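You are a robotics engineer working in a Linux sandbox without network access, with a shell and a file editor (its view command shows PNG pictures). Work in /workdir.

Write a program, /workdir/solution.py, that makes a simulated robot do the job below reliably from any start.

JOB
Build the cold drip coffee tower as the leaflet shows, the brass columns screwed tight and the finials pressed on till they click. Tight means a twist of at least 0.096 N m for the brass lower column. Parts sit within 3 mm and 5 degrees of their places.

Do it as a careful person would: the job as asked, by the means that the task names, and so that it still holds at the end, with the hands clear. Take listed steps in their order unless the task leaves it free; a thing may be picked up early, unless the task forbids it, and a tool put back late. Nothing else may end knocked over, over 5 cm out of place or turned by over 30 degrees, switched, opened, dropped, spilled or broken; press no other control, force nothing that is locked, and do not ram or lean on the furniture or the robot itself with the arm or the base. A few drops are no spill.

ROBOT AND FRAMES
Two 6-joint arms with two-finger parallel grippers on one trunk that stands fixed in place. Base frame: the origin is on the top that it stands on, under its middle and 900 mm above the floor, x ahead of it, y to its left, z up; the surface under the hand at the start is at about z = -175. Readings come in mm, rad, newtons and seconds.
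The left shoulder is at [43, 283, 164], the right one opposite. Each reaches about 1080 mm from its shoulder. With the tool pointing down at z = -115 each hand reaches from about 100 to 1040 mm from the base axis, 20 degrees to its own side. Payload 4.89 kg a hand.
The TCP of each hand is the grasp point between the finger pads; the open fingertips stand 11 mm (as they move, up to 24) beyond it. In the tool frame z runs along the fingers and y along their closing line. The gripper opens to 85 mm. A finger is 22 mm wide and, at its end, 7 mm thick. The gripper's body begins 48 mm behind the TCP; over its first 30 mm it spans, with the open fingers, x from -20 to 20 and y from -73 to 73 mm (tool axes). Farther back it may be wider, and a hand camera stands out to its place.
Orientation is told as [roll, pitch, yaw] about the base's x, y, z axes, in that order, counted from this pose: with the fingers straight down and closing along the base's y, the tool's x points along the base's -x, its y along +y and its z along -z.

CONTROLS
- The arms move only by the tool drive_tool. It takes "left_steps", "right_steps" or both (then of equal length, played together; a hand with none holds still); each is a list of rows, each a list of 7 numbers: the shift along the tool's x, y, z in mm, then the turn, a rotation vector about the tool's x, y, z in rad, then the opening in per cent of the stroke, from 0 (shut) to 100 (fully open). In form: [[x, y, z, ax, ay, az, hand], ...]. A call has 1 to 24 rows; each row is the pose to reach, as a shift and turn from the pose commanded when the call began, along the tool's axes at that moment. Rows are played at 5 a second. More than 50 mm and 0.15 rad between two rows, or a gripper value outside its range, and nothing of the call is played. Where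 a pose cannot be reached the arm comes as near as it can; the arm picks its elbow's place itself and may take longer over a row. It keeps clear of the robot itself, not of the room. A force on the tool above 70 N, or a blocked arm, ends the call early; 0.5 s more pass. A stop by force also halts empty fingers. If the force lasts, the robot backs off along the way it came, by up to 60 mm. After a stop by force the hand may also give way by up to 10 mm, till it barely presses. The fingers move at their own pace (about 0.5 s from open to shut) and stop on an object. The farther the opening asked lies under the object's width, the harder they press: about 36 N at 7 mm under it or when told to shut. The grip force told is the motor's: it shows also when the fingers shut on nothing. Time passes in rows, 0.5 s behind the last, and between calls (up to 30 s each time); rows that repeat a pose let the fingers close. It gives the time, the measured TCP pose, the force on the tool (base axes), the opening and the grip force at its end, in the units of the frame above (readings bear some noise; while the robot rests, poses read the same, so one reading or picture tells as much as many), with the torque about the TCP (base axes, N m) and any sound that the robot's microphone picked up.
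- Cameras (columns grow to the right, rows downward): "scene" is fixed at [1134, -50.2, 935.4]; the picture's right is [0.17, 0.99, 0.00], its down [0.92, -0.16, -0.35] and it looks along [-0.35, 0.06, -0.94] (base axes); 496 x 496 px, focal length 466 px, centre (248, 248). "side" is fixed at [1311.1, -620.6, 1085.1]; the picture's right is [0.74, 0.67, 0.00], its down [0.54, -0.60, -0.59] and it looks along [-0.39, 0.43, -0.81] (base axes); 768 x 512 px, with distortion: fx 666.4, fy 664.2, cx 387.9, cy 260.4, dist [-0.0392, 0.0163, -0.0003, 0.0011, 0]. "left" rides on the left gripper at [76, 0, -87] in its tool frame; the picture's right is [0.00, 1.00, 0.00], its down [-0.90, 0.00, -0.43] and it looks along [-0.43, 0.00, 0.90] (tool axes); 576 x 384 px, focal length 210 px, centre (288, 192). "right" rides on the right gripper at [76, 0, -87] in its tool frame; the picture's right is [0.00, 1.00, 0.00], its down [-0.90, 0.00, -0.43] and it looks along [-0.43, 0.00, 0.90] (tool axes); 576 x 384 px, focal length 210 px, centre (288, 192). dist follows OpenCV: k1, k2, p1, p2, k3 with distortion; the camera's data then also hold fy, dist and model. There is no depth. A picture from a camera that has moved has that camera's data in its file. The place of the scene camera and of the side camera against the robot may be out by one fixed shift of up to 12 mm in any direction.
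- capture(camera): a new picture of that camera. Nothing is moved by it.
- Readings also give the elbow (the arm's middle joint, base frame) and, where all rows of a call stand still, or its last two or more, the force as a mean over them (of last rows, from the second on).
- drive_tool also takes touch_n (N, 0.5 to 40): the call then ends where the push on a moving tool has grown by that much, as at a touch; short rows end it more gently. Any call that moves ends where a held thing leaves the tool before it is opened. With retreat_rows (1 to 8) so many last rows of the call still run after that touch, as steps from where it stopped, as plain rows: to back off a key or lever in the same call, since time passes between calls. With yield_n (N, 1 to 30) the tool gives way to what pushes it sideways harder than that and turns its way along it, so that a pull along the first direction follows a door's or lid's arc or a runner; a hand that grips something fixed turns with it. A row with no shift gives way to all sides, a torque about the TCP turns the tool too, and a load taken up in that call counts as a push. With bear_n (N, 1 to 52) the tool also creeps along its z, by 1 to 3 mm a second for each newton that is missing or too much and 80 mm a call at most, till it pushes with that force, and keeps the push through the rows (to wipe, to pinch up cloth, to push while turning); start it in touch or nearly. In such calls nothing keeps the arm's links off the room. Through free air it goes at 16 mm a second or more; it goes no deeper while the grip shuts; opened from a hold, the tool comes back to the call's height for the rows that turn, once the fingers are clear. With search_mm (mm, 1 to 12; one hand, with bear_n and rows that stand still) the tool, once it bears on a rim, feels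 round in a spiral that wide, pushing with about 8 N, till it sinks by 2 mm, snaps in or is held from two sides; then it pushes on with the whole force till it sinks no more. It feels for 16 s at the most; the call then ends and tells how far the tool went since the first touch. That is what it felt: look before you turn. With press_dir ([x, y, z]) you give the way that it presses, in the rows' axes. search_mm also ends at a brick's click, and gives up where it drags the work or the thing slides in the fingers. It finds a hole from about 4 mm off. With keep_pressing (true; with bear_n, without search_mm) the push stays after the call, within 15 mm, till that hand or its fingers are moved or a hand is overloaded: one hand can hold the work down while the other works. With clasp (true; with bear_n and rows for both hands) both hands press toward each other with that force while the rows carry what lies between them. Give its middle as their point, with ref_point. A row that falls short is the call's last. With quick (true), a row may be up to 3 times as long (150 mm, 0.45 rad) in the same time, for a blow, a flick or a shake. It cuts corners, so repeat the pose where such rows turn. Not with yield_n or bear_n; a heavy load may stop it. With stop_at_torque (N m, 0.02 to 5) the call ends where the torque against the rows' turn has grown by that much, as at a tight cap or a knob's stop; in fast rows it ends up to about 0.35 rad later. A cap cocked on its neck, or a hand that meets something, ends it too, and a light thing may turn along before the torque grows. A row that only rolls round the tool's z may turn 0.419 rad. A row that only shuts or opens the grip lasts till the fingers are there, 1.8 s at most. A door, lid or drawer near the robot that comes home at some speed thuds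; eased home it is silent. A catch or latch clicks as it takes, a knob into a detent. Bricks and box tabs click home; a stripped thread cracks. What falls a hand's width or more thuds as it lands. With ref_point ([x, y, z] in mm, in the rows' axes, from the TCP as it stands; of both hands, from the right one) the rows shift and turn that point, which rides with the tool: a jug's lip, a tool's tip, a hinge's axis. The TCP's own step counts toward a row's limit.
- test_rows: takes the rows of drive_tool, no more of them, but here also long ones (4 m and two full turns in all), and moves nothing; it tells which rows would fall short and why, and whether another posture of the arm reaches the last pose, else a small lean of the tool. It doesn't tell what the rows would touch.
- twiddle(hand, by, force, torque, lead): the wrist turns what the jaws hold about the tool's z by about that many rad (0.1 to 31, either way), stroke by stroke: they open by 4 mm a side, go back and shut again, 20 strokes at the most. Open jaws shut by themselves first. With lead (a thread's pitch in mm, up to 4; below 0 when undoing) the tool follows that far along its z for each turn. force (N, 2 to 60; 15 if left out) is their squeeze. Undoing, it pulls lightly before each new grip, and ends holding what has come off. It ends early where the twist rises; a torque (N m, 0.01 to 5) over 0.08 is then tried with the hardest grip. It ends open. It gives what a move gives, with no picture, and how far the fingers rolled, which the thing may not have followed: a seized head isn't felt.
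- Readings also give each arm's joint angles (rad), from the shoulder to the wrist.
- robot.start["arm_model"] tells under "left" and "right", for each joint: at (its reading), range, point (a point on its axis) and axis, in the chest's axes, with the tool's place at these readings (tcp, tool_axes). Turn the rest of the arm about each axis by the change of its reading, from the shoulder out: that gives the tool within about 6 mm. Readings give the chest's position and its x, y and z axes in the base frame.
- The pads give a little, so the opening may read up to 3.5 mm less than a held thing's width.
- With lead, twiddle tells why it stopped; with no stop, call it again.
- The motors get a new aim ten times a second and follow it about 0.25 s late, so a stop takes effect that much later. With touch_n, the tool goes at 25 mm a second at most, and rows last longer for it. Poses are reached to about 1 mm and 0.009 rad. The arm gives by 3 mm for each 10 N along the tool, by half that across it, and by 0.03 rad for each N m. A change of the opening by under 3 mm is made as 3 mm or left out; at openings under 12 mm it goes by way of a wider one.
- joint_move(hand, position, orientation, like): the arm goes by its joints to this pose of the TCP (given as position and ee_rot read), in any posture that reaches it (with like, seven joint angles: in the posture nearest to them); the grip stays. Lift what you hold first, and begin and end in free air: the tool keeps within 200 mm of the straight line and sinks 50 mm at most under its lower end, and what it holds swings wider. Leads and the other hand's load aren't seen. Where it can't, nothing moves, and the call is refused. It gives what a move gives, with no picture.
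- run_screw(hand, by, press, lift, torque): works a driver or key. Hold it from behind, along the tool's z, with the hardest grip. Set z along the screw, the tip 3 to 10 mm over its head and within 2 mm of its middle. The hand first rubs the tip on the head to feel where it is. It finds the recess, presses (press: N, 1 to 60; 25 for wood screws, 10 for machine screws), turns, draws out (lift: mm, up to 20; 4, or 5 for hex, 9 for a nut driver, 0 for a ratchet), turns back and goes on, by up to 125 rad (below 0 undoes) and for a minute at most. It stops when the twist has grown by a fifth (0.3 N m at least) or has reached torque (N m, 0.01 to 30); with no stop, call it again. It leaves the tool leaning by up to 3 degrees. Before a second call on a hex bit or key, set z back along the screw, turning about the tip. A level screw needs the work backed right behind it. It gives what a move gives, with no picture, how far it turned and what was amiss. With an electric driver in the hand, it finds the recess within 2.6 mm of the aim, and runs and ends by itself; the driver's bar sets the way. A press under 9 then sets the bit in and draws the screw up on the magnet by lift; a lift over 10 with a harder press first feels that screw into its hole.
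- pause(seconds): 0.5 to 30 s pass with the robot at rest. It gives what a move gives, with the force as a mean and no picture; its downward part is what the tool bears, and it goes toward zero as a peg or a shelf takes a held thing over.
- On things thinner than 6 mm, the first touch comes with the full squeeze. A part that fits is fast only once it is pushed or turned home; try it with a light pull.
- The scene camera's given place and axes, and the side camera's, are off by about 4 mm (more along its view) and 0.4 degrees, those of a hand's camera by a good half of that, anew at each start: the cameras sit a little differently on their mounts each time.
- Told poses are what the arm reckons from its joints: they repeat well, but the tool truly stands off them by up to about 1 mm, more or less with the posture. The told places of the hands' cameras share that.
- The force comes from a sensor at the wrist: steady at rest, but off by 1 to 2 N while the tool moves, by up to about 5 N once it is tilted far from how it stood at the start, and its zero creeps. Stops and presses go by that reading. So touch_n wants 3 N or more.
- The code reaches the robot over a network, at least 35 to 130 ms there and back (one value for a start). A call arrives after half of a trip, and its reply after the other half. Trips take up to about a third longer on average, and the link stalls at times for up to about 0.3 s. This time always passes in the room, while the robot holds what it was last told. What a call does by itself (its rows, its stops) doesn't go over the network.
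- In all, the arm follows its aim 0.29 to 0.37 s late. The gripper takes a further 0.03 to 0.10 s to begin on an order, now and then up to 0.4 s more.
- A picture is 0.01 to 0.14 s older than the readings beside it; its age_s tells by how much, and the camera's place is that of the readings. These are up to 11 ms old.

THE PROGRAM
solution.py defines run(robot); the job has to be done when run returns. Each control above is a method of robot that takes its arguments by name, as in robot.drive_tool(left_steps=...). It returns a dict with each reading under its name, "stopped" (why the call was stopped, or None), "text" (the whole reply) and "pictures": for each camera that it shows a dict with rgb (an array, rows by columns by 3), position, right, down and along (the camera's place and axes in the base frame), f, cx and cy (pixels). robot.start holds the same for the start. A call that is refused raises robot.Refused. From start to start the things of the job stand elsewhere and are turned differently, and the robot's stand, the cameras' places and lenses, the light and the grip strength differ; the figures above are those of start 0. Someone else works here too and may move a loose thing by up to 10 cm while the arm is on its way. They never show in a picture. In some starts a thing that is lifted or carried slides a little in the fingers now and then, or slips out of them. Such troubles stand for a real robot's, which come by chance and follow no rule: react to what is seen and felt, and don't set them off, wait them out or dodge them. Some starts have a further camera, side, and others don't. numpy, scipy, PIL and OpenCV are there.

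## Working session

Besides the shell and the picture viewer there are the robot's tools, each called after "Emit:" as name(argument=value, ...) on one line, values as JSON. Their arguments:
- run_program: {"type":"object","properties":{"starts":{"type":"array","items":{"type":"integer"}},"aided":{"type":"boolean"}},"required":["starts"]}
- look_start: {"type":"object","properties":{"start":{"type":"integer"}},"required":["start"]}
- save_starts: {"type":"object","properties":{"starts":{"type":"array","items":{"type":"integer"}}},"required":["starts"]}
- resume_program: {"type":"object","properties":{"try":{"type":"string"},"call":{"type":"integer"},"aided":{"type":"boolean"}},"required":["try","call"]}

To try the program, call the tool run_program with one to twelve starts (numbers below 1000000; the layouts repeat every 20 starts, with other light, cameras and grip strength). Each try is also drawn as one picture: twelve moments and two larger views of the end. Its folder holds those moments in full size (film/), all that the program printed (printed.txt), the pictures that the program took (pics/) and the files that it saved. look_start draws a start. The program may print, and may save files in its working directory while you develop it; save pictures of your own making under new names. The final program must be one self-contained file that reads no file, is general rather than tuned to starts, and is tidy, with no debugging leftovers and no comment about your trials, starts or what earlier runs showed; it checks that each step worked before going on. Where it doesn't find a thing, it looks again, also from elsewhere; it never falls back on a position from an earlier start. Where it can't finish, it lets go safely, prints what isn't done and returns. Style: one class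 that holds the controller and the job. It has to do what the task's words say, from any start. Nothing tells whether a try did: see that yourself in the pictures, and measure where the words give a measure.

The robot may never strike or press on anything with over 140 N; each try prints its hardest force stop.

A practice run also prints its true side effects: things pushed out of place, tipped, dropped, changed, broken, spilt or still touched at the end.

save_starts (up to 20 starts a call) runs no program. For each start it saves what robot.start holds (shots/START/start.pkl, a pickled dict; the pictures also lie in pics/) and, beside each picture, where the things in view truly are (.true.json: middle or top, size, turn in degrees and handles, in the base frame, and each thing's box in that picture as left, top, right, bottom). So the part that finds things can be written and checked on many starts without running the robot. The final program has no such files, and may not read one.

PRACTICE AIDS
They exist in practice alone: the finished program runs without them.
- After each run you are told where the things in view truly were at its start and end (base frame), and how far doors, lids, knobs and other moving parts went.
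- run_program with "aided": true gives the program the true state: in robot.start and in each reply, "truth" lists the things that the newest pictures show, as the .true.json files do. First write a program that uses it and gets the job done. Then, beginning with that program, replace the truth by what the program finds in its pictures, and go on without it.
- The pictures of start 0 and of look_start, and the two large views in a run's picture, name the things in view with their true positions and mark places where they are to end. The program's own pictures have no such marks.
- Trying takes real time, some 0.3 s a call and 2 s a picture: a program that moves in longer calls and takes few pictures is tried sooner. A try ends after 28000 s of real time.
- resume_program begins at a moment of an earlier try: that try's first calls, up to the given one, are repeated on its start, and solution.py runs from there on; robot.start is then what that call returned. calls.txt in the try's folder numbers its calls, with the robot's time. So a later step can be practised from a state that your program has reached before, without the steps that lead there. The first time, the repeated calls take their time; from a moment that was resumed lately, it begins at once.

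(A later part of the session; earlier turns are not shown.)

```bash
cd /workdir; cat dev/p1_shapes.py
```

```text
"""Builds the cold drip coffee tower, step by step as its leaflet shows.

Parts are found by fitting their known outlines to the hand cameras' pictures. Lengths are in
mm, angles in rad; a pose is a position p and a rotation matrix R in the robot's base frame.
"""
from functools import lru_cache
from itertools import islice, product
from types import SimpleNamespace as Record

import cv2
import numpy as np
from scipy.optimize import least_squares
from scipy.spatial.distance import cdist
from scipy.spatial.transform import Rotation

UP = np.array([0.0, 0.0, 1.0])
TOOL_DOWN = np.diag([-1.0, 1.0, -1.0])
TABLE_Z = -175.0
TRAY_FLOOR = 4.0
TRAY_SIZE = np.array([303.0, 264.0, 13.4])
LEAFLET_CORNERS = np.array([(0, -212, 0), (0, 212, 0), (-152, 212, 265), (-152, -212, 265)], float)
COLUMN_CIRCLE = 60.0
THIRD = 2 * np.pi / 3
RAY_STEPS = np.linspace(0, 1, 40)


# ---------------------------------------------------------------- geometry

def turn(rotvec):
    return Rotation.from_rotvec(rotvec).as_matrix()


def spin(angle):
    return turn(angle * UP)


def unit(vector):
    return vector / (np.linalg.norm(vector, axis=-1, keepdims=True) + 1e-9)


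def bearing(vector):
    return np.arctan2(vector[1], vector[0])


def heading(R):
    return bearing(R[:, 0])


def tilt(R):
    return np.arccos(np.clip(R[2, 2], -1, 1))


def angle_between(R, other):
    return Rotation.from_matrix(R.T @ other).magnitude()


def leaning(azimuth, angle):
    """The turn that leans the upright by the angle toward the azimuth."""
    return spin(azimuth) @ turn([0, angle, 0])


def at_height(p, z):
    return np.array([p[0], p[1], z])


def level_distance(a, b):
    return np.hypot(a[0] - b[0], a[1] - b[1])


def wrap(angle, period=2 * np.pi):
    return (angle + period / 2) % period - period / 2


def radial(angle):
    return np.stack([np.cos(angle), np.sin(angle), np.zeros_like(angle)], axis=-1)


def arc(centre, r, start=0.0, end=2 * np.pi):
    """Points and tangents of a level arc."""
    n = int(np.clip(r * (end - start) / 2.5, 10, 56))
    angles = start + (end - start) * (np.arange(n) + 0.5) / n
    return np.asarray(centre) + r * radial(angles), radial(angles + np.pi / 2)


def line(a, b):
    """Points and tangents of a straight edge."""
    a, b = np.asarray(a, float), np.asarray(b, float)
    length = np.linalg.norm(b - a)
    n = max(3, int(length / 3))
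    return a + (b - a) * (np.arange(n)[:, None] + 0.5) / n, np.tile((b - a) / length, (n, 1))


def ring(r, z, n=10):
    return r * radial(np.arange(n) * 2 * np.pi / n) + z * UP


def stack(*heights):
    return np.outer(heights, UP)


def rectangle(length, width, z, corner=0.0):
    """The four sides of a level rectangle, each cut short at its corners."""
    x, y = length / 2, width / 2
    return [edge for s in (-1, 1) for edge in (line((s * x, corner - y, z), (s * x, y - corner, z)),
                                               line((corner - x, s * y, z), (x - corner, s * y, z)))]


def grid(*axes):
    return np.stack(np.meshgrid(*axes, indexing="ij"), axis=-1).reshape(-1, len(axes))


def span(reach, step):
    return step * np.arange(-round(reach / step), round(reach / step) + 1)


# ---------------------------------------------------------------- the parts

def lathe(section, rims=(), at=(0, 0, 0), sides=True):
    """A turned solid: its (radius, height) section and the corners of it that show as rims."""
    section = np.array(section, float)
    radius, top = section.max(axis=0)
    solid = np.zeros((int(4 * top) + 8, int(8 * radius) + 16), np.uint8)
    middle = solid.shape[1] // 2
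    for side in (-1, 1):
        cv2.fillPoly(solid, [np.int32(np.round(section * [4 * side, 4] + [middle, 4]))], 1)
    solid = cv2.erode(solid, np.ones((5, 5), np.uint8))[:, middle:]
    walls = [(a, b) for a, b in zip(section, section[1:]) if sides and b[1] > a[1] + 4]
    levels = [level for a, b in zip(section, section[1:])
              for level in np.linspace(a, b, int(np.linalg.norm(b - a) / 5) + 2)[1:]]
    return Record(section=section, rims=section[list(rims)], walls=walls, solid=solid > 0,
                  skin=np.vstack([ring(r, z, 8 + int(r)) for r, z in levels]) + at,
                  at=np.array(at, float), radius=radius, top=top)


def resting_tilts(piece):
    """The tilts at which a turned solid can lie on a flat top, and the one at which it tips over."""
    rows, radii = np.nonzero(piece.solid)
    r, z = (piece.section - [0, np.average(rows, weights=radii + 0.5) / 4 - 1]).T
    tilts = np.radians(np.arange(181))
    lift = (np.outer(np.sin(tilts), r) - np.outer(np.cos(tilts), z)).max(axis=1)
    lowest = [k for k in range(181) if lift[k] == lift[max(k - 8, 0):k + 9].min()]
    return tilts[lowest], tilts[np.argmax(np.diff(lift) < 0)]


def shape(pieces, colour, core, curves=(), period=None, rest=TRAY_FLOOR, clear=False):
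    """colour: HSV bounds of the points in core; period: the turn after which it looks the same;
    rest: how high over the table its underside waits; clear: what lies behind it shows through."""
    body = pieces[0]
    widest = body.section[body.section[:, 0] > body.radius - 0.5, 1]
    tilts, tipping = resting_tilts(body)
    return Record(pieces=pieces, colour=colour, core=np.array(core, float), curves=list(curves),
                  period=period, rest=rest, clear=clear, tilts=[0.0] if period else list(tilts),
                  tipping=tipping, waist=widest.mean(), skin=np.vstack([s.skin for s in pieces]),
                  height=max(s.at[2] + s.top for s in pieces),
                  radius=max(np.hypot(*s.at[:2]) + s.radius for s in pieces))


def edges_only(curves):
    return Record(pieces=[], curves=curves, period=2 * np.pi, height=0.0)


def column_places():
    return COLUMN_CIRCLE * radial(THIRD * np.arange(3))


def column(shoulder, top, colour):
    section = [(0, 0), (8.8, 0), (8.8, shoulder), (4.7, shoulder), (4.7, top - 2), (3, top), (0, top)]
    return shape([lathe(section, (1, 2, 4))], colour, stack(*np.linspace(5, top - 8, 14)))


def base_shape():
    plate = lathe([(0, 0), (82, 0), (82, 18), (80, 20), (0, 20)], sides=False)
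    collar = lathe([(30.3, 0), (36, 0), (36, 6), (32.3, 6)], (0, 1, 2, 3), (0, 0, 20))
    studs = [lathe([(0, 0), (3, 0), (3, 11), (2, 12), (0, 12)], (1, 2), at + 20 * UP)
             for at in column_places()]
    label = [(points - [60, 0, 0], tangents) for points, tangents in rectangle(13.2, 50.2, 20.3)]
    return shape([plate, collar] + studs, ((26, 68), (0.08, 0.6), (0.5, 1)), ring(34.2, 26, 16),
                 label, 2 * np.pi, 0.0)


def shelf_shape():
    pieces = [lathe([(18.7, 0), (41, 0), (41, 8), (18.7, 8)], (3,), sides=False)]
    curves = []
    for k, at in enumerate(column_places()):
        angle, out, side = k * THIRD, at / COLUMN_CIRCLE, 13.4 * radial(k * THIRD + np.pi / 2)
        pieces.append(lathe([(5.4, 0), (13.4, 0), (13.4, 8), (5.4, 8)], (3,), at, False))
        pieces.append(lathe([(0, 0), (10, 0), (10, 8), (0, 8)], (), 44 * out, False))
        curves += [arc(at + 8 * UP, 13.4, angle - 1.5, angle + 1.5),
                   arc(8 * UP, 41, angle + 0.37, angle + THIRD - 0.37)]
        curves += [line(40 * out + s * side + 8 * UP, at + s * side + 8 * UP) for s in (-1, 1)]
    return shape(pieces, WALNUT, ring(30, 8, 12), curves, THIRD, TRAY_FLOOR + 12)


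WALNUT = ((14, 34), (0.26, 0.62), (0.15, 0.85))
BRASS = ((33, 68), (0.38, 1), (0.2, 1))
SHAPES = {
    "base": base_shape(),
    "shelf": shelf_shape(),
    "tray": edges_only([edge for d in (-3, 3) for edge in rectangle(*TRAY_SIZE + [d, d, 0], 18)]),
    "leaflet": edges_only(list(map(line, LEAFLET_CORNERS, np.roll(LEAFLET_CORNERS, 1, axis=0)))),
    "brass column": column(95, 116, BRASS),
    "black column": column(80, 97, ((-180, 360), (0, 0.42), (0, 0.55))),
    "finial": shape(
        [lathe([(0, 13), (5, 13), (5.7, 0), (9.3, 0), (9.3, 15.7), (4.9, 20.3), (0, 20.3)], (2, 3, 4, 5))],
        ((33, 68), (0.33, 1), (0.2, 1)), np.vstack([ring(6, 5, 5), ring(6, 14, 5)])),
    "carafe": shape(
        [lathe([(0, 0), (29.5, 0), (29.5, 37), (21, 55), (21, 65), (17.5, 65), (17.5, 55), (0, 55)],
               (1, 4, 5))],
        ((-180, 360), (0, 0.3), (0.42, 1)), np.vstack([ring(19, 65), ring(12, 50, 5)]), clear=True),
    "funnel": shape(
        [lathe([(0, 0), (15, 0), (16, 8), (23.5, 8), (23.5, 20), (20.4, 20), (5, 3), (0, 3)],
               (1, 3, 4, 5))],
        ((212, 232), (0.48, 1), (0.15, 1)), np.vstack([ring(19, 18), ring(11, 12, 5)])),
    "cup": shape(
        [lathe([(0, 0), (17, 0), (17, 13.5), (26.6, 13.5), (27, 59), (24, 59), (24, 17.5), (0, 17.5)],
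               (1, 3, 4, 5))],
        ((16, 38), (0.45, 1), (0.25, 1)), np.vstack([ring(16, 22), ring(16, 42)]), clear=True),
    "chamber": shape(
        [lathe([(0, 0), (17, 0), (17, 13.5), (29.5, 13.5), (29.5, 70), (26.5, 70), (26.5, 17.5),
                (0, 17.5)], (1, 3, 4, 5))],
        ((198, 216), (0.26, 0.64), (0.3, 1)), np.vstack([ring(18, 22), ring(18, 50)]), clear=True),
    "valve": shape(
        [lathe([(0, 0), (11, 0), (11, 11), (5.8, 11), (5.8, 42), (4.8, 43), (0, 43)], (1, 2, 4))],
        ((-15, 12), (0.4, 1), (0.2, 1)), np.vstack([ring(7, 7, 6), stack(16, 24, 32, 39)])),
    "filter": shape(
        [lathe([(0, 0), (21.5, 0), (23, 1.5), (23, 5), (6, 5), (6, 31), (5, 32), (0, 32)],
               (2, 3, 5))],
        ((-180, 360), (0, 0.16), (0.63, 1)), ring(16, 5, 12)),
    "spreader": shape(
        [lathe([(0, 0), (23, 0), (23, 6), (27, 6), (27, 9), (7, 9), (7, 22), (6, 23), (0, 23)],
               (1, 3, 4, 5, 6))],
        ((-180, 360), (0, 0.2), (0.3, 1)), np.vstack([ring(23.5, 9), ring(15, 9)])),
    "lid": shape(
        [lathe([(0, 0), (25.5, 0), (25.5, 6), (29.5, 6), (29.5, 11), (9, 11), (9, 24), (7.5, 25.5),
                (0, 25.5)], (1, 3, 4, 5, 6))],
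        WALNUT, np.vstack([ring(24, 11), ring(13, 11, 5)])),
}
TRAY_COLOURS = {"right": ((62, 140), (0.12, 0.55), (0.3, 1)),
                "left": ((150, 260), (0.03, 0.3), (0.25, 0.9))}


def thing(kind, p, R=None):
    return Record(kind=kind, shape=SHAPES[kind], p=np.array(p, float),
                  R=np.eye(3) if R is None else R, examined=False)


def moved(item, shift, R=None, about=None):
    """A copy of the thing, turned by R about a point (its own origin if none), then shifted."""
    R = np.eye(3) if R is None else R
    about = item.p if about is None else about
    return Record(**{**vars(item), "p": about + R @ (item.p - about) + shift, "R": R @ item.R})


def skin_of(item):
    return item.p + item.shape.skin @ item.R.T


def top_of(item):
    return skin_of(item)[:, 2].max()


def bottom_of(item):
    return skin_of(item)[:, 2].min()


def middle_of(item):
    return item.p + item.shape.height / 2 * item.R[:, 2]


def resting(kind, R, place):
    """A thing in the attitude R, its middle over the place and its lowest point level with it."""
    item = thing(kind, np.zeros(3), R)
    return moved(item, place - at_height(middle_of(item), bottom_of(item)))


def without(items, item):
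    return [other for other in items if other is not item]


def pixels(image, uv):
    cols = np.clip(np.rint(uv[..., 0]), 0, image.shape[1] - 1).astype(int)
    rows = np.clip(np.rint(uv[..., 1]), 0, image.shape[0] - 1).astype(int)
    return image[rows, cols]


def behind(points, eye, piece):
    """Which of the points, given in the frame of the piece's part, it hides from the eye."""
    start, ray = points - piece.at, unit(eye - points)
    to_middle, reach = piece.top / 2 * UP - start, np.hypot(piece.radius, piece.top / 2)
    closest = (to_middle * ray).sum(axis=1, keepdims=True)
    hit = np.linalg.norm(to_middle - closest * ray, axis=1) < reach
    if hit.any():
        first, last = (np.maximum(closest[hit] + way, 0.7) for way in (-reach, reach))
        path = start[hit, None] + (first + (last - first) * RAY_STEPS)[..., None] * ray[hit, None]
        cells = np.stack([np.hypot(path[..., 0], path[..., 1]), path[..., 2] + 1], axis=-1)
        hit[hit] = pixels(piece.solid, 4 * cells).any(axis=1)
    return hit


def unhidden(points, eye, items):
    seen = np.ones(len(points), bool)
    for item in items:
        local, local_eye = (points - item.p) @ item.R, (eye - item.p) @ item.R
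        for piece in item.shape.pieces:
            seen &= ~behind(local, local_eye, piece)
    return seen


def outline(item, eye, others=()):
    """Points and tangents of the thing's edges that can be seen from the eye, one to a pixel."""
    curves = list(item.shape.curves)
    for piece in item.shape.pieces:
        curves += [arc(piece.at + z * UP, r) for r, z in piece.rims]
        x, y, z = (eye - item.p) @ item.R - piece.at
        for (r0, z0), (r1, z1) in piece.walls:
            cos = (r0 + (z - z0) * (r1 - r0) / (z1 - z0)) / max(np.hypot(x, y), 1e-6)
            for side in (-1, 1) if abs(cos) < 1 else ():
                out = radial(np.arctan2(y, x) + side * np.arccos(cos))
                curves.append(line(piece.at + r0 * out + z0 * UP, piece.at + r1 * out + z1 * UP))
    points = np.vstack([c[0] for c in curves]) @ item.R.T + item.p
    tangents = np.vstack([c[1] for c in curves]) @ item.R.T
    seen = np.flatnonzero(unhidden(points, eye, [item, *others]))
    cells = np.rint(150 * unit(points[seen] - eye)) @ [1, 400, 160000]
    seen = seen[np.unique(cells, return_index=True)[1]]
    return points[seen], tangents[seen]


def merged(items, eye):
    """One rigid thing made of all the edges of the items that can be seen from the eye."""
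    origin = items[0].p
    edges = [outline(item, eye, without(items, item)) for item in items]
    form = edges_only([(points - origin, tangents) for points, tangents in edges])
    return Record(shape=form, p=origin, R=np.eye(3))


# ---------------------------------------------------------------- the hand and its room

SIDE = {"left": 1, "right": -1}
OTHER = {"left": "right", "right": "left"}
STROKE = 85.0
ARM_AXIS = np.array([60.0, 420.0, 164.0])
ARM_REACH = 808.0
LENS = np.array([75.7, 0.0, -87.4])
LENS_AXES = np.array([[0, 1, 0], [-0.90264, 0, -0.43039], [-0.43039, 0, 0.90264]])
LENS_BOX = ((54, -22, -110), (100, 22, -66))


def tool_down(yaw, pitch=0.0):
    return leaning(yaw, pitch) @ TOOL_DOWN


def yaw_of(R):
    return heading(R @ TOOL_DOWN)


def finger_reach(opening):
    """How far the fingertips stand beyond the TCP at this opening."""
    return 24.2 - 57.15 + np.sqrt(57.15 ** 2 - (opening / 2 - 6) ** 2)


def finger_boxes(opening):
    """Boxes (low corner, high corner) in the tool's frame that hold the fingers and the palm."""
    tip, half = finger_reach(opening), opening / 2
    boxes = [((-20, -73, -100), (20, 73, -48))]
    for low, high in (((-11.5, half, tip - 40), (11.5, half + 7, tip)),
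                      ((-7.5, half, tip - 40), (7.5, half + 14, tip - 5)),
                      ((-19.5, min(half, 8), -60), (19.5, half + 14, tip - 38)),
                      ((-14, half, -60), (14, half + 40, tip - 43))):
        boxes += [(low, high), ((low[0], -high[1], low[2]), (high[0], -low[1], high[2]))]
    return np.array(boxes, float)


@lru_cache
def gripper_balls(opening):
    """Balls (x, y, z, radius) in the tool's frame that make up the gripper and its camera."""
    balls = [grid([0], [0], np.arange(-110, -240, -20), [42])]
    for low, high in np.concatenate([finger_boxes(opening), [LENS_BOX]]):
        box = grid(*[np.linspace(a, b, int((b - a) / 5) + 2) for a, b in zip(low, high)], [0])
        balls.append(box[((box[:, :3] == low) | (box[:, :3] == high)).any(axis=1)])
    return np.vstack(balls)


def wrist_joints(hand, p, R):
    """The middles of the wrist's three joints, from the tool's end on, and the shoulder."""
    side, last = SIDE[hand], p - 242 * R[:, 2]
    axis = ARM_AXIS * [1, side, 1]
    across = radial(bearing(last - axis) + side * np.arcsin(134 / level_distance(last, axis)) + np.pi / 2)
    middle = last + 100 * unit(np.cross(across, R[:, 2]))
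    return last, middle, middle + 127 * side * across, axis - 134 * side * across


def within_reach(hand, p, R, spare=6.0):
    """Whether the arm is long enough for the pose and its last joint can turn that far."""
    last, middle, _, shoulder = wrist_joints(hand, p, R)
    rolled = np.arccos(np.clip(unit(middle - last) @ R[:, 0], -1, 1))
    return np.linalg.norm(middle - shoulder) < ARM_REACH - spare and rolled < 2.8 and abs(yaw_of(R)) < 2.7


def reaching(hand, place, spare):
    """This hand if it reaches the place with so much to spare or is the nearer, else the other."""
    return hand if place[1] * SIDE[hand] > 0 or within_reach(hand, place, TOOL_DOWN, spare) else OTHER[hand]


def drawn_in(hand, p, R):
    """The pose, drawn level toward the shoulder where the arm is too short for it."""
    _, middle, _, shoulder = wrist_joints(hand, p, R)
    excess = level_distance(middle, shoulder) - np.sqrt(ARM_REACH ** 2 - (middle - shoulder)[2] ** 2)
    return p - max(excess, 0) * unit(at_height(middle - shoulder, 0)), R


def in_steps(start, stops, pace):
    """Poses along straight lines from the start through the stops, each a row from the last."""
    path = []
    for (p0, R0), (p, R) in zip([start, *stops], stops):
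        swing = Rotation.from_matrix(R0.T @ R).as_rotvec()
        n = int(np.ceil(max(1, np.linalg.norm(p - p0) / pace, np.linalg.norm(swing) / 0.145) - 1e-6))
        path += [(p0 + (p - p0) * k / n, R0 @ turn(swing * k / n)) for k in range(1, n + 1)]
    return path


def hand_balls(hand, p, R, opening):
    """Balls (x, y, z, radius) that make up the gripper and the wrist at a pose."""
    balls = gripper_balls(opening).copy()
    balls[:, :3] = balls[:, :3] @ R.T + p
    last, middle, first, _ = wrist_joints(hand, p, R)
    wrist = np.vstack([np.linspace(last, middle, 3), np.linspace(middle, first, 4)])
    return np.vstack([balls, np.column_stack([wrist, np.full(len(wrist), 58.0)])])


def balls_of(item):
    return np.insert(skin_of(item), 3, 0.0, axis=1)


def posts_of(items):
    """Upright posts (x, y, radius, top) that hold the things."""
    posts = [np.zeros((0, 4))]
    for item in items:
        if tilt(item.R) > 0.1:
            posts.append(np.insert(skin_of(item), 2, 1.0, axis=1))
            continue
        for piece in item.shape.pieces:
            r, z = piece.section[piece.section[:, 0] > 0].T
            posts.append(np.insert(item.p + (piece.at + stack(*z)) @ item.R.T, 2, r, axis=1))
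    return np.vstack(posts)


def clearance(balls, posts, enough=12.0):
    """The least gap between balls and posts, up to enough. A gap in height counts fourfold."""
    gap, lowest = enough, balls[:, 2] - balls[:, 3]
    for band in np.array_split(posts[np.argsort(posts[:, 3])], 8):
        low = lowest < band[:, 3].max(initial=-np.inf) + enough / 4
        aside = cdist(balls[low, :2], band[:, :2]) - band[:, 2] - balls[low, 3:]
        gap = np.maximum(aside, 4 * (lowest[low, None] - band[:, 3])).min(initial=gap)
    return gap


def height_near(posts, place, reach):
    """The highest top of the posts within reach of a place."""
    return posts[cdist(posts[:, :2], [place[:2]])[:, 0] < posts[:, 2] + reach, 3].max(initial=TABLE_Z)


def posts_at(item, posts):
    """Posts that are given in a thing's frame, in the base frame."""
    return np.insert(posts[:, [0, 1, 3]] @ item.R.T + item.p, 2, posts[:, 2], axis=1)


PARKED = np.array([620.0, 600.0, 130.0])                                # of the left hand
PARKED_POSTS = grid([220, 420, 620], PARKED[1:2], [150], [600])
BENCH_POSTS = grid([100], span(700, 100), [140], [0])
LEAFLET_POSTS = np.vstack([grid([-152 * k], span(210, 21), [15], [265 * min(k, 1) + 15])
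                           for k in np.arange(9) / 7])
TRAY_POSTS = np.vstack([np.insert(points, 2, 3.5, axis=1) for points, _ in rectangle(*TRAY_SIZE)]
                       + [grid(span(120, 30), span(105, 35), [25], [TRAY_FLOOR])])
BASKET_POSTS = grid(span(240, 60), [-235, -295, -355], [45], [120])     # from the right tray's middle


def option(p, R, width, opening, cost, then=()):
    """A pose for the hand, which needs room there open and shut, and at the poses that follow."""
    return Record(p=p, R=R, width=width, opening=opening, cost=cost,
                  stances=[(p, R, width), (p, R, opening), *then])


def roomiest(hand, options, posts, roomy=10.0):
    """The option that gives the hand most room between the posts at the least cost."""
    best, best_merit = None, -np.inf
    for pose in sorted(options, key=lambda pose: pose.cost):
        if roomy - pose.cost > best_merit and all(within_reach(hand, p, R) for p, R, _ in pose.stances):
            pose.room = min(clearance(hand_balls(hand, *stance), posts, roomy) for stance in pose.stances)
            merit = pose.room + 8 * min(pose.room - 2, 0) - pose.cost
            if merit > best_merit:
                best, best_merit = pose, merit
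    if best is None:
        raise RuntimeError(f"a part lies beyond the reach of the {hand} hand")
    return best
```

```bash
cd /workdir; cat dev/p2_vision.py
```

```text
# ---------------------------------------------------------------- pictures

WOOD = np.array([0.52, 0.40, 0.30])
TABLE_TOP = grid(np.arange(250, 880, 15), span(600, 15), [TABLE_Z])


def make_view(picture, mount=np.zeros(6)):
    """Prepares a picture for fitting; mount is the shift and turn of the camera in its own axes."""
    rgb = picture["rgb"].astype(np.float32) / 255
    left, _, right = np.linalg.svd(np.array([picture[k] for k in ("right", "down", "along")]))
    lab = cv2.cvtColor(rgb, cv2.COLOR_RGB2Lab)
    soft = cv2.GaussianBlur(lab, (0, 0), 0.7)
    du, dv = (cv2.Sobel(soft, cv2.CV_32F, i, 1 - i, scale=1 / 8) for i in (1, 0))
    uu, vv, uv = (du * du).sum(axis=2), (dv * dv).sum(axis=2), (du * dv).sum(axis=2)
    free = np.zeros(rgb.shape[:2], np.uint8)
    free[3:-3, 3:-3] = 1
    view = remounted(Record(told_eye=np.array(picture["position"], float), told_axes=left @ right,
                            f=picture["f"], centre=np.array([picture["cx"], picture["cy"]]) - 0.5,
                            grain=np.dstack([uu - vv, 2 * uv]) / (uu + vv + 3.0)[..., None],
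                            lab=lab, free=free), mount)
    view.hsv = cv2.cvtColor(cv2.GaussianBlur(balanced(view, rgb), (0, 0), 0.6), cv2.COLOR_RGB2HSV)
    view.hsv[..., 0] -= 360 * (view.hsv[..., 0] > 330)
    return view


def balanced(view, rgb):
    """The picture without its colour cast, as told by the table's wood."""
    uv = project(view, TABLE_TOP)
    r, g, b = colours = pixels(rgb, uv[pixels(view.free, uv) > 0]).T
    wood = colours[:, (r > 0.2) & (g < 0.9 * r) & (b < 0.75 * r) & (b < g)]
    if wood.shape[1] < 30:
        return rgb
    gain = np.float32(WOOD / np.median(wood, axis=1))
    return np.minimum(np.minimum(rgb * gain, gain.min()) / np.sqrt(gain[1]), 1)


def remounted(view, mount):
    return Record(**{**vars(view), "eye": view.told_eye + mount[:3] @ view.told_axes,
                     "axes": turn(mount[3:]) @ view.told_axes})


def project(view, points):
    seen = (points - view.eye) @ view.axes.T
    return view.centre + view.f * seen[..., :2] / np.maximum(seen[..., 2:], 5.0)


def on_level(view, uv, z):
    """Where the rays of pixels meet the level z."""
    rays = np.column_stack([(uv - view.centre) / view.f, np.ones(len(uv))]) @ view.axes
    return view.eye + rays * (z - view.eye[2]) / rays[:, 2:]


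def normals(view, points, tangents):
    return unit(project(view, points + 0.1 * tangents) - project(view, points))[..., ::-1] * [1, -1]


def cover(view, points):
    """Takes what lies behind the convex hull of the points out of the view."""
    hull = cv2.convexHull(np.int32(np.clip(project(view, points), -4000, 4000)))
    cv2.fillConvexPoly(view.free, hull, 0)
    cv2.polylines(view.free, [hull], True, 0, 3)


def cover_thing(view, item):
    for piece in item.shape.pieces:
        cover(view, item.p + piece.skin @ item.R.T)


def cover_edges(view, item, others=()):
    points, tangents = outline(item, view.eye, others)
    ends = project(view, points[:, None] + tangents[:, None] * [[-1.5], [1.5]])
    cv2.polylines(view.free, list(np.int32(np.clip(np.rint(ends), -9, 4000))), False, 0, 2)


def rub_out(view, item):
    """Takes a known thing out of the view, but for a flat top on which something may lie."""
    if item.shape.period:
        cover_edges(view, item)
    else:
        cover_thing(view, item)


def in_sight(view, item, others=()):
    """The share of the thing's outline that lies open in the view."""
    points = outline(item, view.eye, others)[0]
    return pixels(view.free, project(view, points)).sum() / max(len(outline(item, view.eye)[0]), 1)


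def coloured(view, bounds):
    low, high = np.array(bounds, np.float32).T
    return ((view.hsv >= low) & (view.hsv <= high)).all(axis=2)


def edge_scores(view, points, tangents, shifts):
    """For each shift of an outline, how well the picture's edges run along it (up to 1)."""
    n = normals(view, points + shifts.mean(axis=0), tangents)
    wanted = np.column_stack([n[:, 0] ** 2 - n[:, 1] ** 2, 2 * n[:, 0] * n[:, 1]])
    uv = project(view, points + shifts[:, None])
    free = pixels(view.free, uv)
    agreement = (pixels(view.grain, uv) * wanted).sum(axis=2)
    return (agreement * free).sum(axis=1) / np.maximum(free.sum(axis=1), 0.5 * len(points) + 1)


def nearest_edges(view, uv, n, reach):
    """Where an edge crosses the normal of each outline pixel, and which of them have one."""
    if not len(uv):
        return uv, np.zeros(0, bool)
    steps = np.arange(-reach - 0.75, reach + 0.76, 0.25)
    profile = 0
    for aside in (-1, 0, 1):
        at = uv[:, None] + steps[:, None] * n[:, None] + aside * (n[:, None, ::-1] * [1, -1])
        profile = profile + cv2.remap(view.lab, at.astype(np.float32), None, cv2.INTER_CUBIC) / 3
    slope, steps = np.linalg.norm(profile[:, 4:] - profile[:, :-4], axis=2), steps[3:-3]
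    before, here, after = slope[:, :-2], slope[:, 1:-1], slope[:, 2:]
    merit = here * (here >= before) * (here > after) * np.exp(-0.5 * (steps / reach) ** 2)
    best = np.arange(len(uv)), merit.argmax(axis=1)
    bend = np.minimum(before[best] - 2 * here[best] + after[best], -1e-6)
    offset = steps[best[1]] + np.clip(0.125 * (before[best] - after[best]) / bend, -0.25, 0.25)
    return uv + offset[:, None] * n, merit[best] > 2.0


def solve(scene, spread, others=(), reaches=(3, 2, 1.5, 1.5)):
    """Fits outlines to edges. scene(x) lists (view, thing) pairs for the unknowns x, which are
    expected within spread of zero. Returns x and the share of the outline that met an edge."""
    spread = np.asarray(spread, float)
    x, share = np.zeros(len(spread)), 0.0
    for reach in reaches:
        matches, total = [], 0
        for view, item in scene(x):
            points, tangents = outline(item, view.eye, others)
            seen = pixels(view.free, project(view, points)) > 0
            points, n = points[seen], normals(view, points[seen], tangents[seen])
            edges, found = nearest_edges(view, project(view, points), n, reach)
            matches.append(((points[found] - item.p) @ item.R, edges[found], n[found]))
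            total += len(points)
        if total < 12:
            return x, 0.0

        def misses(x):
            return np.concatenate([((project(view, local @ item.R.T + item.p) - edges) * n).sum(axis=1)
                                   for (view, item), (local, edges, n) in zip(scene(x), matches)])

        miss = misses(x)
        slopes = np.column_stack([misses(x + step) - miss for step in np.diag(spread / 100)]) * 100
        change = np.zeros(len(x))
        for _ in range(6):
            weight = 2.0 / (1 + ((miss + slopes @ change) / (0.25 * reach)) ** 2)
            change = -np.linalg.solve((slopes.T * weight) @ slopes + np.eye(len(x)),
                                      (slopes.T * weight) @ miss + x / spread)
        x = x + change * spread
        share = (np.abs(miss + slopes @ change) < 0.7).sum() / total
    return x, share


def settle(views, item, freedoms, others=()):
    """Fits a thing's pose. freedoms: rows of (shift, rotation vector), each as long as expected."""
    freedoms = np.array(freedoms, float)

    def posed(x):
        return moved(item, x @ freedoms[:, :3], turn(x @ freedoms[:, 3:]), middle_of(item))

    x, share = solve(lambda x: [(view, posed(x)) for view in views], np.ones(len(freedoms)), others)
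    return posed(x), share


def apart(view, item, other):
    """By how many pixels the outlines of two poses of a thing lie apart in the view."""
    points, tangents = outline(item, view.eye)
    steps = project(view, (points - item.p) @ item.R @ other.R.T + other.p) - project(view, points)
    across = np.abs((steps * normals(view, points, tangents)).sum(axis=1))
    return np.percentile(across * pixels(view.free, project(view, points)), 90)


STILL = np.zeros((1, 3))
ON_LEVEL = np.diag([3, 3, 0, 0, 0, 0.05])[[0, 1, 5]]
ANY_WAY = np.diag([3, 3, 3, 0.1, 0.1, 0.1])


def level_shifts(reach, step):
    return grid(span(reach, step), span(reach, step), [0.0])


def best_shift(views, item, shifts, turns=STILL, others=()):
    """The thing at that shift and turn where its outline meets most edges, and its score."""
    best, best_score = item, -1.0
    for rotvec in turns:
        turned = moved(item, 0, turn(rotvec), middle_of(item))
        scores = np.mean([edge_scores(view, *outline(turned, view.eye, others), shifts)
                          for view in views], axis=0)
        if scores.max() > best_score:
            best, best_score = moved(turned, shifts[scores.argmax()]), scores.max()
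    return best, best_score


def near(view, item, reach, others=()):
    """Roughly where the view shows a thing that is within reach of its last place."""
    turns = stack(*span(0.07, 0.035)) if item.shape.period else STILL
    return best_shift([view], item, level_shifts(reach, 1.0), turns, others)[0]


def follow(view, item, reach, others=()):
    """Fits a thing near its last place. Returns it and the share of its outline that was met."""
    return settle([view], near(view, item, reach, others), ON_LEVEL, others)


def sight(view, item):
    """Fits a standing thing as one view shows it, however far off the camera's told place is."""
    ray = unit(item.p - view.eye)
    fits = [settle([view], near(view, moved(item, depth * ray), 10), [*ON_LEVEL, (*4 * ray, 0, 0, 0)])
            for depth in (-9, -3, 3, 9)]
    return max(fits, key=lambda fit: fit[1])[0]


def colour_share(view, item, shifts, mask):
    uv = project(view, item.shape.core @ item.R.T + item.p + shifts[:, None])
    free = pixels(view.free, uv)
    return (pixels(mask, uv) * free).sum(axis=1) / np.maximum(free.sum(axis=1), 0.6 * uv.shape[1])


def likeness(view, item):
    """How far the view shows the thing's colour in its place (0 to 1)."""
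    if item.shape.clear:
        return 1.0
    return min(colour_share(view, item, STILL, coloured(view, item.shape.colour))[0] / 0.7, 1.0)


def rated(views, item, others=(), freedoms=ON_LEVEL):
    """The thing fitted where it is, with the trust that the pictures give it (0 to 1)."""
    item, share = settle(views, item, freedoms, others)
    score = best_shift(views, item, STILL, others=others)[1]
    item.trust = max(likeness(view, item) for view in views) * np.sqrt(share * max(score, 0.0))
    return item


def support(view, item, others):
    """How much edge in the view the thing's pose explains beyond what chance would."""
    points, tangents = outline(item, view.eye, others)
    seen = pixels(view.free, project(view, points)) > 0
    length = np.linalg.norm(project(view, points + tangents) - project(view, points), axis=1)[seen].sum()
    return (edge_scores(view, points[seen], tangents[seen], STILL)[0] - 0.3) * length


def attitudes(kind, angle, z):
    """A thing resting at this tilt on the level z, turned to all sides."""
    turns = int(np.clip(0.55 * SHAPES[kind].height, 20, 64)) if np.sin(angle) > 0.01 else 1
    return [resting(kind, leaning(2 * np.pi * k / turns, angle), z * UP) for k in range(turns)]


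def detect(view, poses, centre, reach, most):
    """The likeliest places, best first, within reach of the centre, of a thing in one of the poses."""
    form = poses[0].shape
    mask = coloured(view, form.colour) | form.clear
    tile, hits = grid(np.arange(-24, 24, 2.0), np.arange(-24, 24, 2.0), [0.0]), [np.zeros((1, 5))]
    for k, pose in enumerate(poses):
        for middle in at_height(centre, 0) + level_shifts(reach, 48.0):
            item = moved(pose, middle)
            colour = colour_share(view, item, tile, mask)
            shifts, colour = tile[colour > 0.55], colour[colour > 0.55]
            if len(shifts):
                points, tangents = outline(item, view.eye)
                if form.period:
                    round_part = np.linalg.norm((points - item.p) @ item.R[:, :2], axis=1) < 41.5
                    points, tangents = points[round_part], tangents[round_part]
                scores = edge_scores(view, points, tangents, shifts) * np.minimum(1, colour / 0.8)
                hits.append(np.column_stack([scores, np.full(len(scores), k), middle + shifts])[scores > 0.2])
    hits, found = np.vstack(hits), []
    while len(found) < most and hits[:, 0].any():
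        _, k, *place = hits[hits[:, 0].argmax()]
        hits[np.linalg.norm(hits[:, 2:] - place, axis=1) < form.radius + 4, 0] = 0
        item = moved(poses[int(k)], place)
        turns = np.outer(np.arange(0, form.period or 0.04, 0.04), item.R[:, 2])
        found.append(rated([view], best_shift([view], item, level_shifts(2, 1.0), turns)[0]))
    return sorted(found, key=lambda item: -item.trust)


def standing(view, kind, table_z, most):
    """The likeliest places in the view of things of a kind that wait on the table."""
    poses = attitudes(kind, 0.0, table_z + SHAPES[kind].rest)
    return detect(view, poses, view.eye + [50, 0, 0], 240, most)


def refine(views, item, others):
    """Fits a thing that is only roughly known, in place and attitude, to several views."""
    for axis in np.vstack([np.eye(3), np.eye(3) / 2]):
        item = best_shift(views, item, grid(*[span(3, 1.5)] * 3), np.outer(span(0.24, 0.08), axis), others)[0]
    return rated(views, item, others, ANY_WAY)


def recognise(views, hunch, others, table_z):
    """Works out from several views how a thing lies that is suspected in about this place."""
    def merit(item):
        shown = sum(support(view, item, others) * (0.5 + 0.5 * likeness(view, item)) for view in views)
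        return shown * (1 - 0.02 * tilt(item.R)) - 20 * max(table_z - 2.5 - bottom_of(item), 0)

    form, guesses = hunch.shape, [hunch]
    slants = [a for a in np.arange(0.35, 1.5 if form.period else 3.0, 0.35)
              if np.abs(np.subtract(form.tilts, a)).min() > 0.17]
    for angle in form.tilts + slants:
        poses = attitudes(hunch.kind, angle, bottom_of(hunch))
        for view in views[:2 if angle in slants else 4]:
            guesses += detect(view, poses, middle_of(hunch), 0, 1)
    around = grid(span(16, 2), span(16, 2), span(24, 2))
    guesses = sorted((best_shift(views, guess, around, others=others)[0] for guess in guesses), key=merit)
    distinct = [guess for k, guess in enumerate(guesses)
                if all(angle_between(guess.R, better.R) > 0.1 for better in guesses[k + 1:])]
    item = max((refine(views, guess, others) for guess in distinct[-8:]), key=merit)
    off = min(np.subtract(form.tilts, tilt(item.R)), key=abs)
    level = moved(item, 0, turn(off * unit(np.cross(UP, item.R[:, 2]))), middle_of(item))
    level = rated(views, level, others, ANY_WAY[[0, 1, 2, 5]])
    return level if level.trust > item.trust - 0.04 and abs(off) < 0.15 else item


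def fit_mount(views, base):
    """From several views of the base: how the camera sits, where the base stands, and the share
    of its outline that is then met."""
    spread = np.array([2.5, 2.5, 4] + [0.004] * 3 + [8, 8, 1.0, 0.05])
    marks = ring(COLUMN_CIRCLE, 20, 6)

    def scene(x):
        item = moved(base, x[6:9], spin(x[9]))
        return [(remounted(view, x[:6]), item) for view in views]

    def marked(pairs):
        return np.ravel([project(view, marks @ item.R.T + item.p) for view, item in pairs])

    sighted = marked([(view, sight(view, base)) for view in views])
    rough = spread * least_squares(lambda x: np.append(2 * (marked(scene(x * spread)) - sighted), x),
                                   np.zeros(len(spread)), loss="soft_l1").x
    x, share = solve(lambda x: scene(rough + x), spread)
    return (rough + x)[:6], scene(rough + x)[0][1], share


def find_tray(view, bounds, table_z):
    """The tray of this colour, or None."""
    mask = np.uint8(coloured(view, bounds)) * view.free
    blobs, _ = cv2.findContours(mask, cv2.RETR_EXTERNAL, cv2.CHAIN_APPROX_NONE)
    if not blobs:
        return None
    border = on_level(view, max(blobs, key=cv2.contourArea)[:, 0], table_z + TRAY_SIZE[2])
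    tray = thing("tray", [*cv2.minAreaRect(np.float32(border[:, :2]))[0], table_z])
    tray = best_shift([view], tray, level_shifts(33, 3), stack(*span(0.4, 0.02)))[0]
    tray, score = best_shift([view], tray, level_shifts(3, 0.5), stack(*span(0.02, 0.004)))
    return tray if score > 0.5 else None


def find_leaflet(views):
    """The leaflet, which leans on its stand behind the left tray."""
    places = grid(np.arange(380, 610, 4), np.arange(0, 400, 4), [0])
    return best_shift(views, thing("leaflet", TABLE_Z * UP), places, stack(*span(0.44, 0.02)))[0]
```

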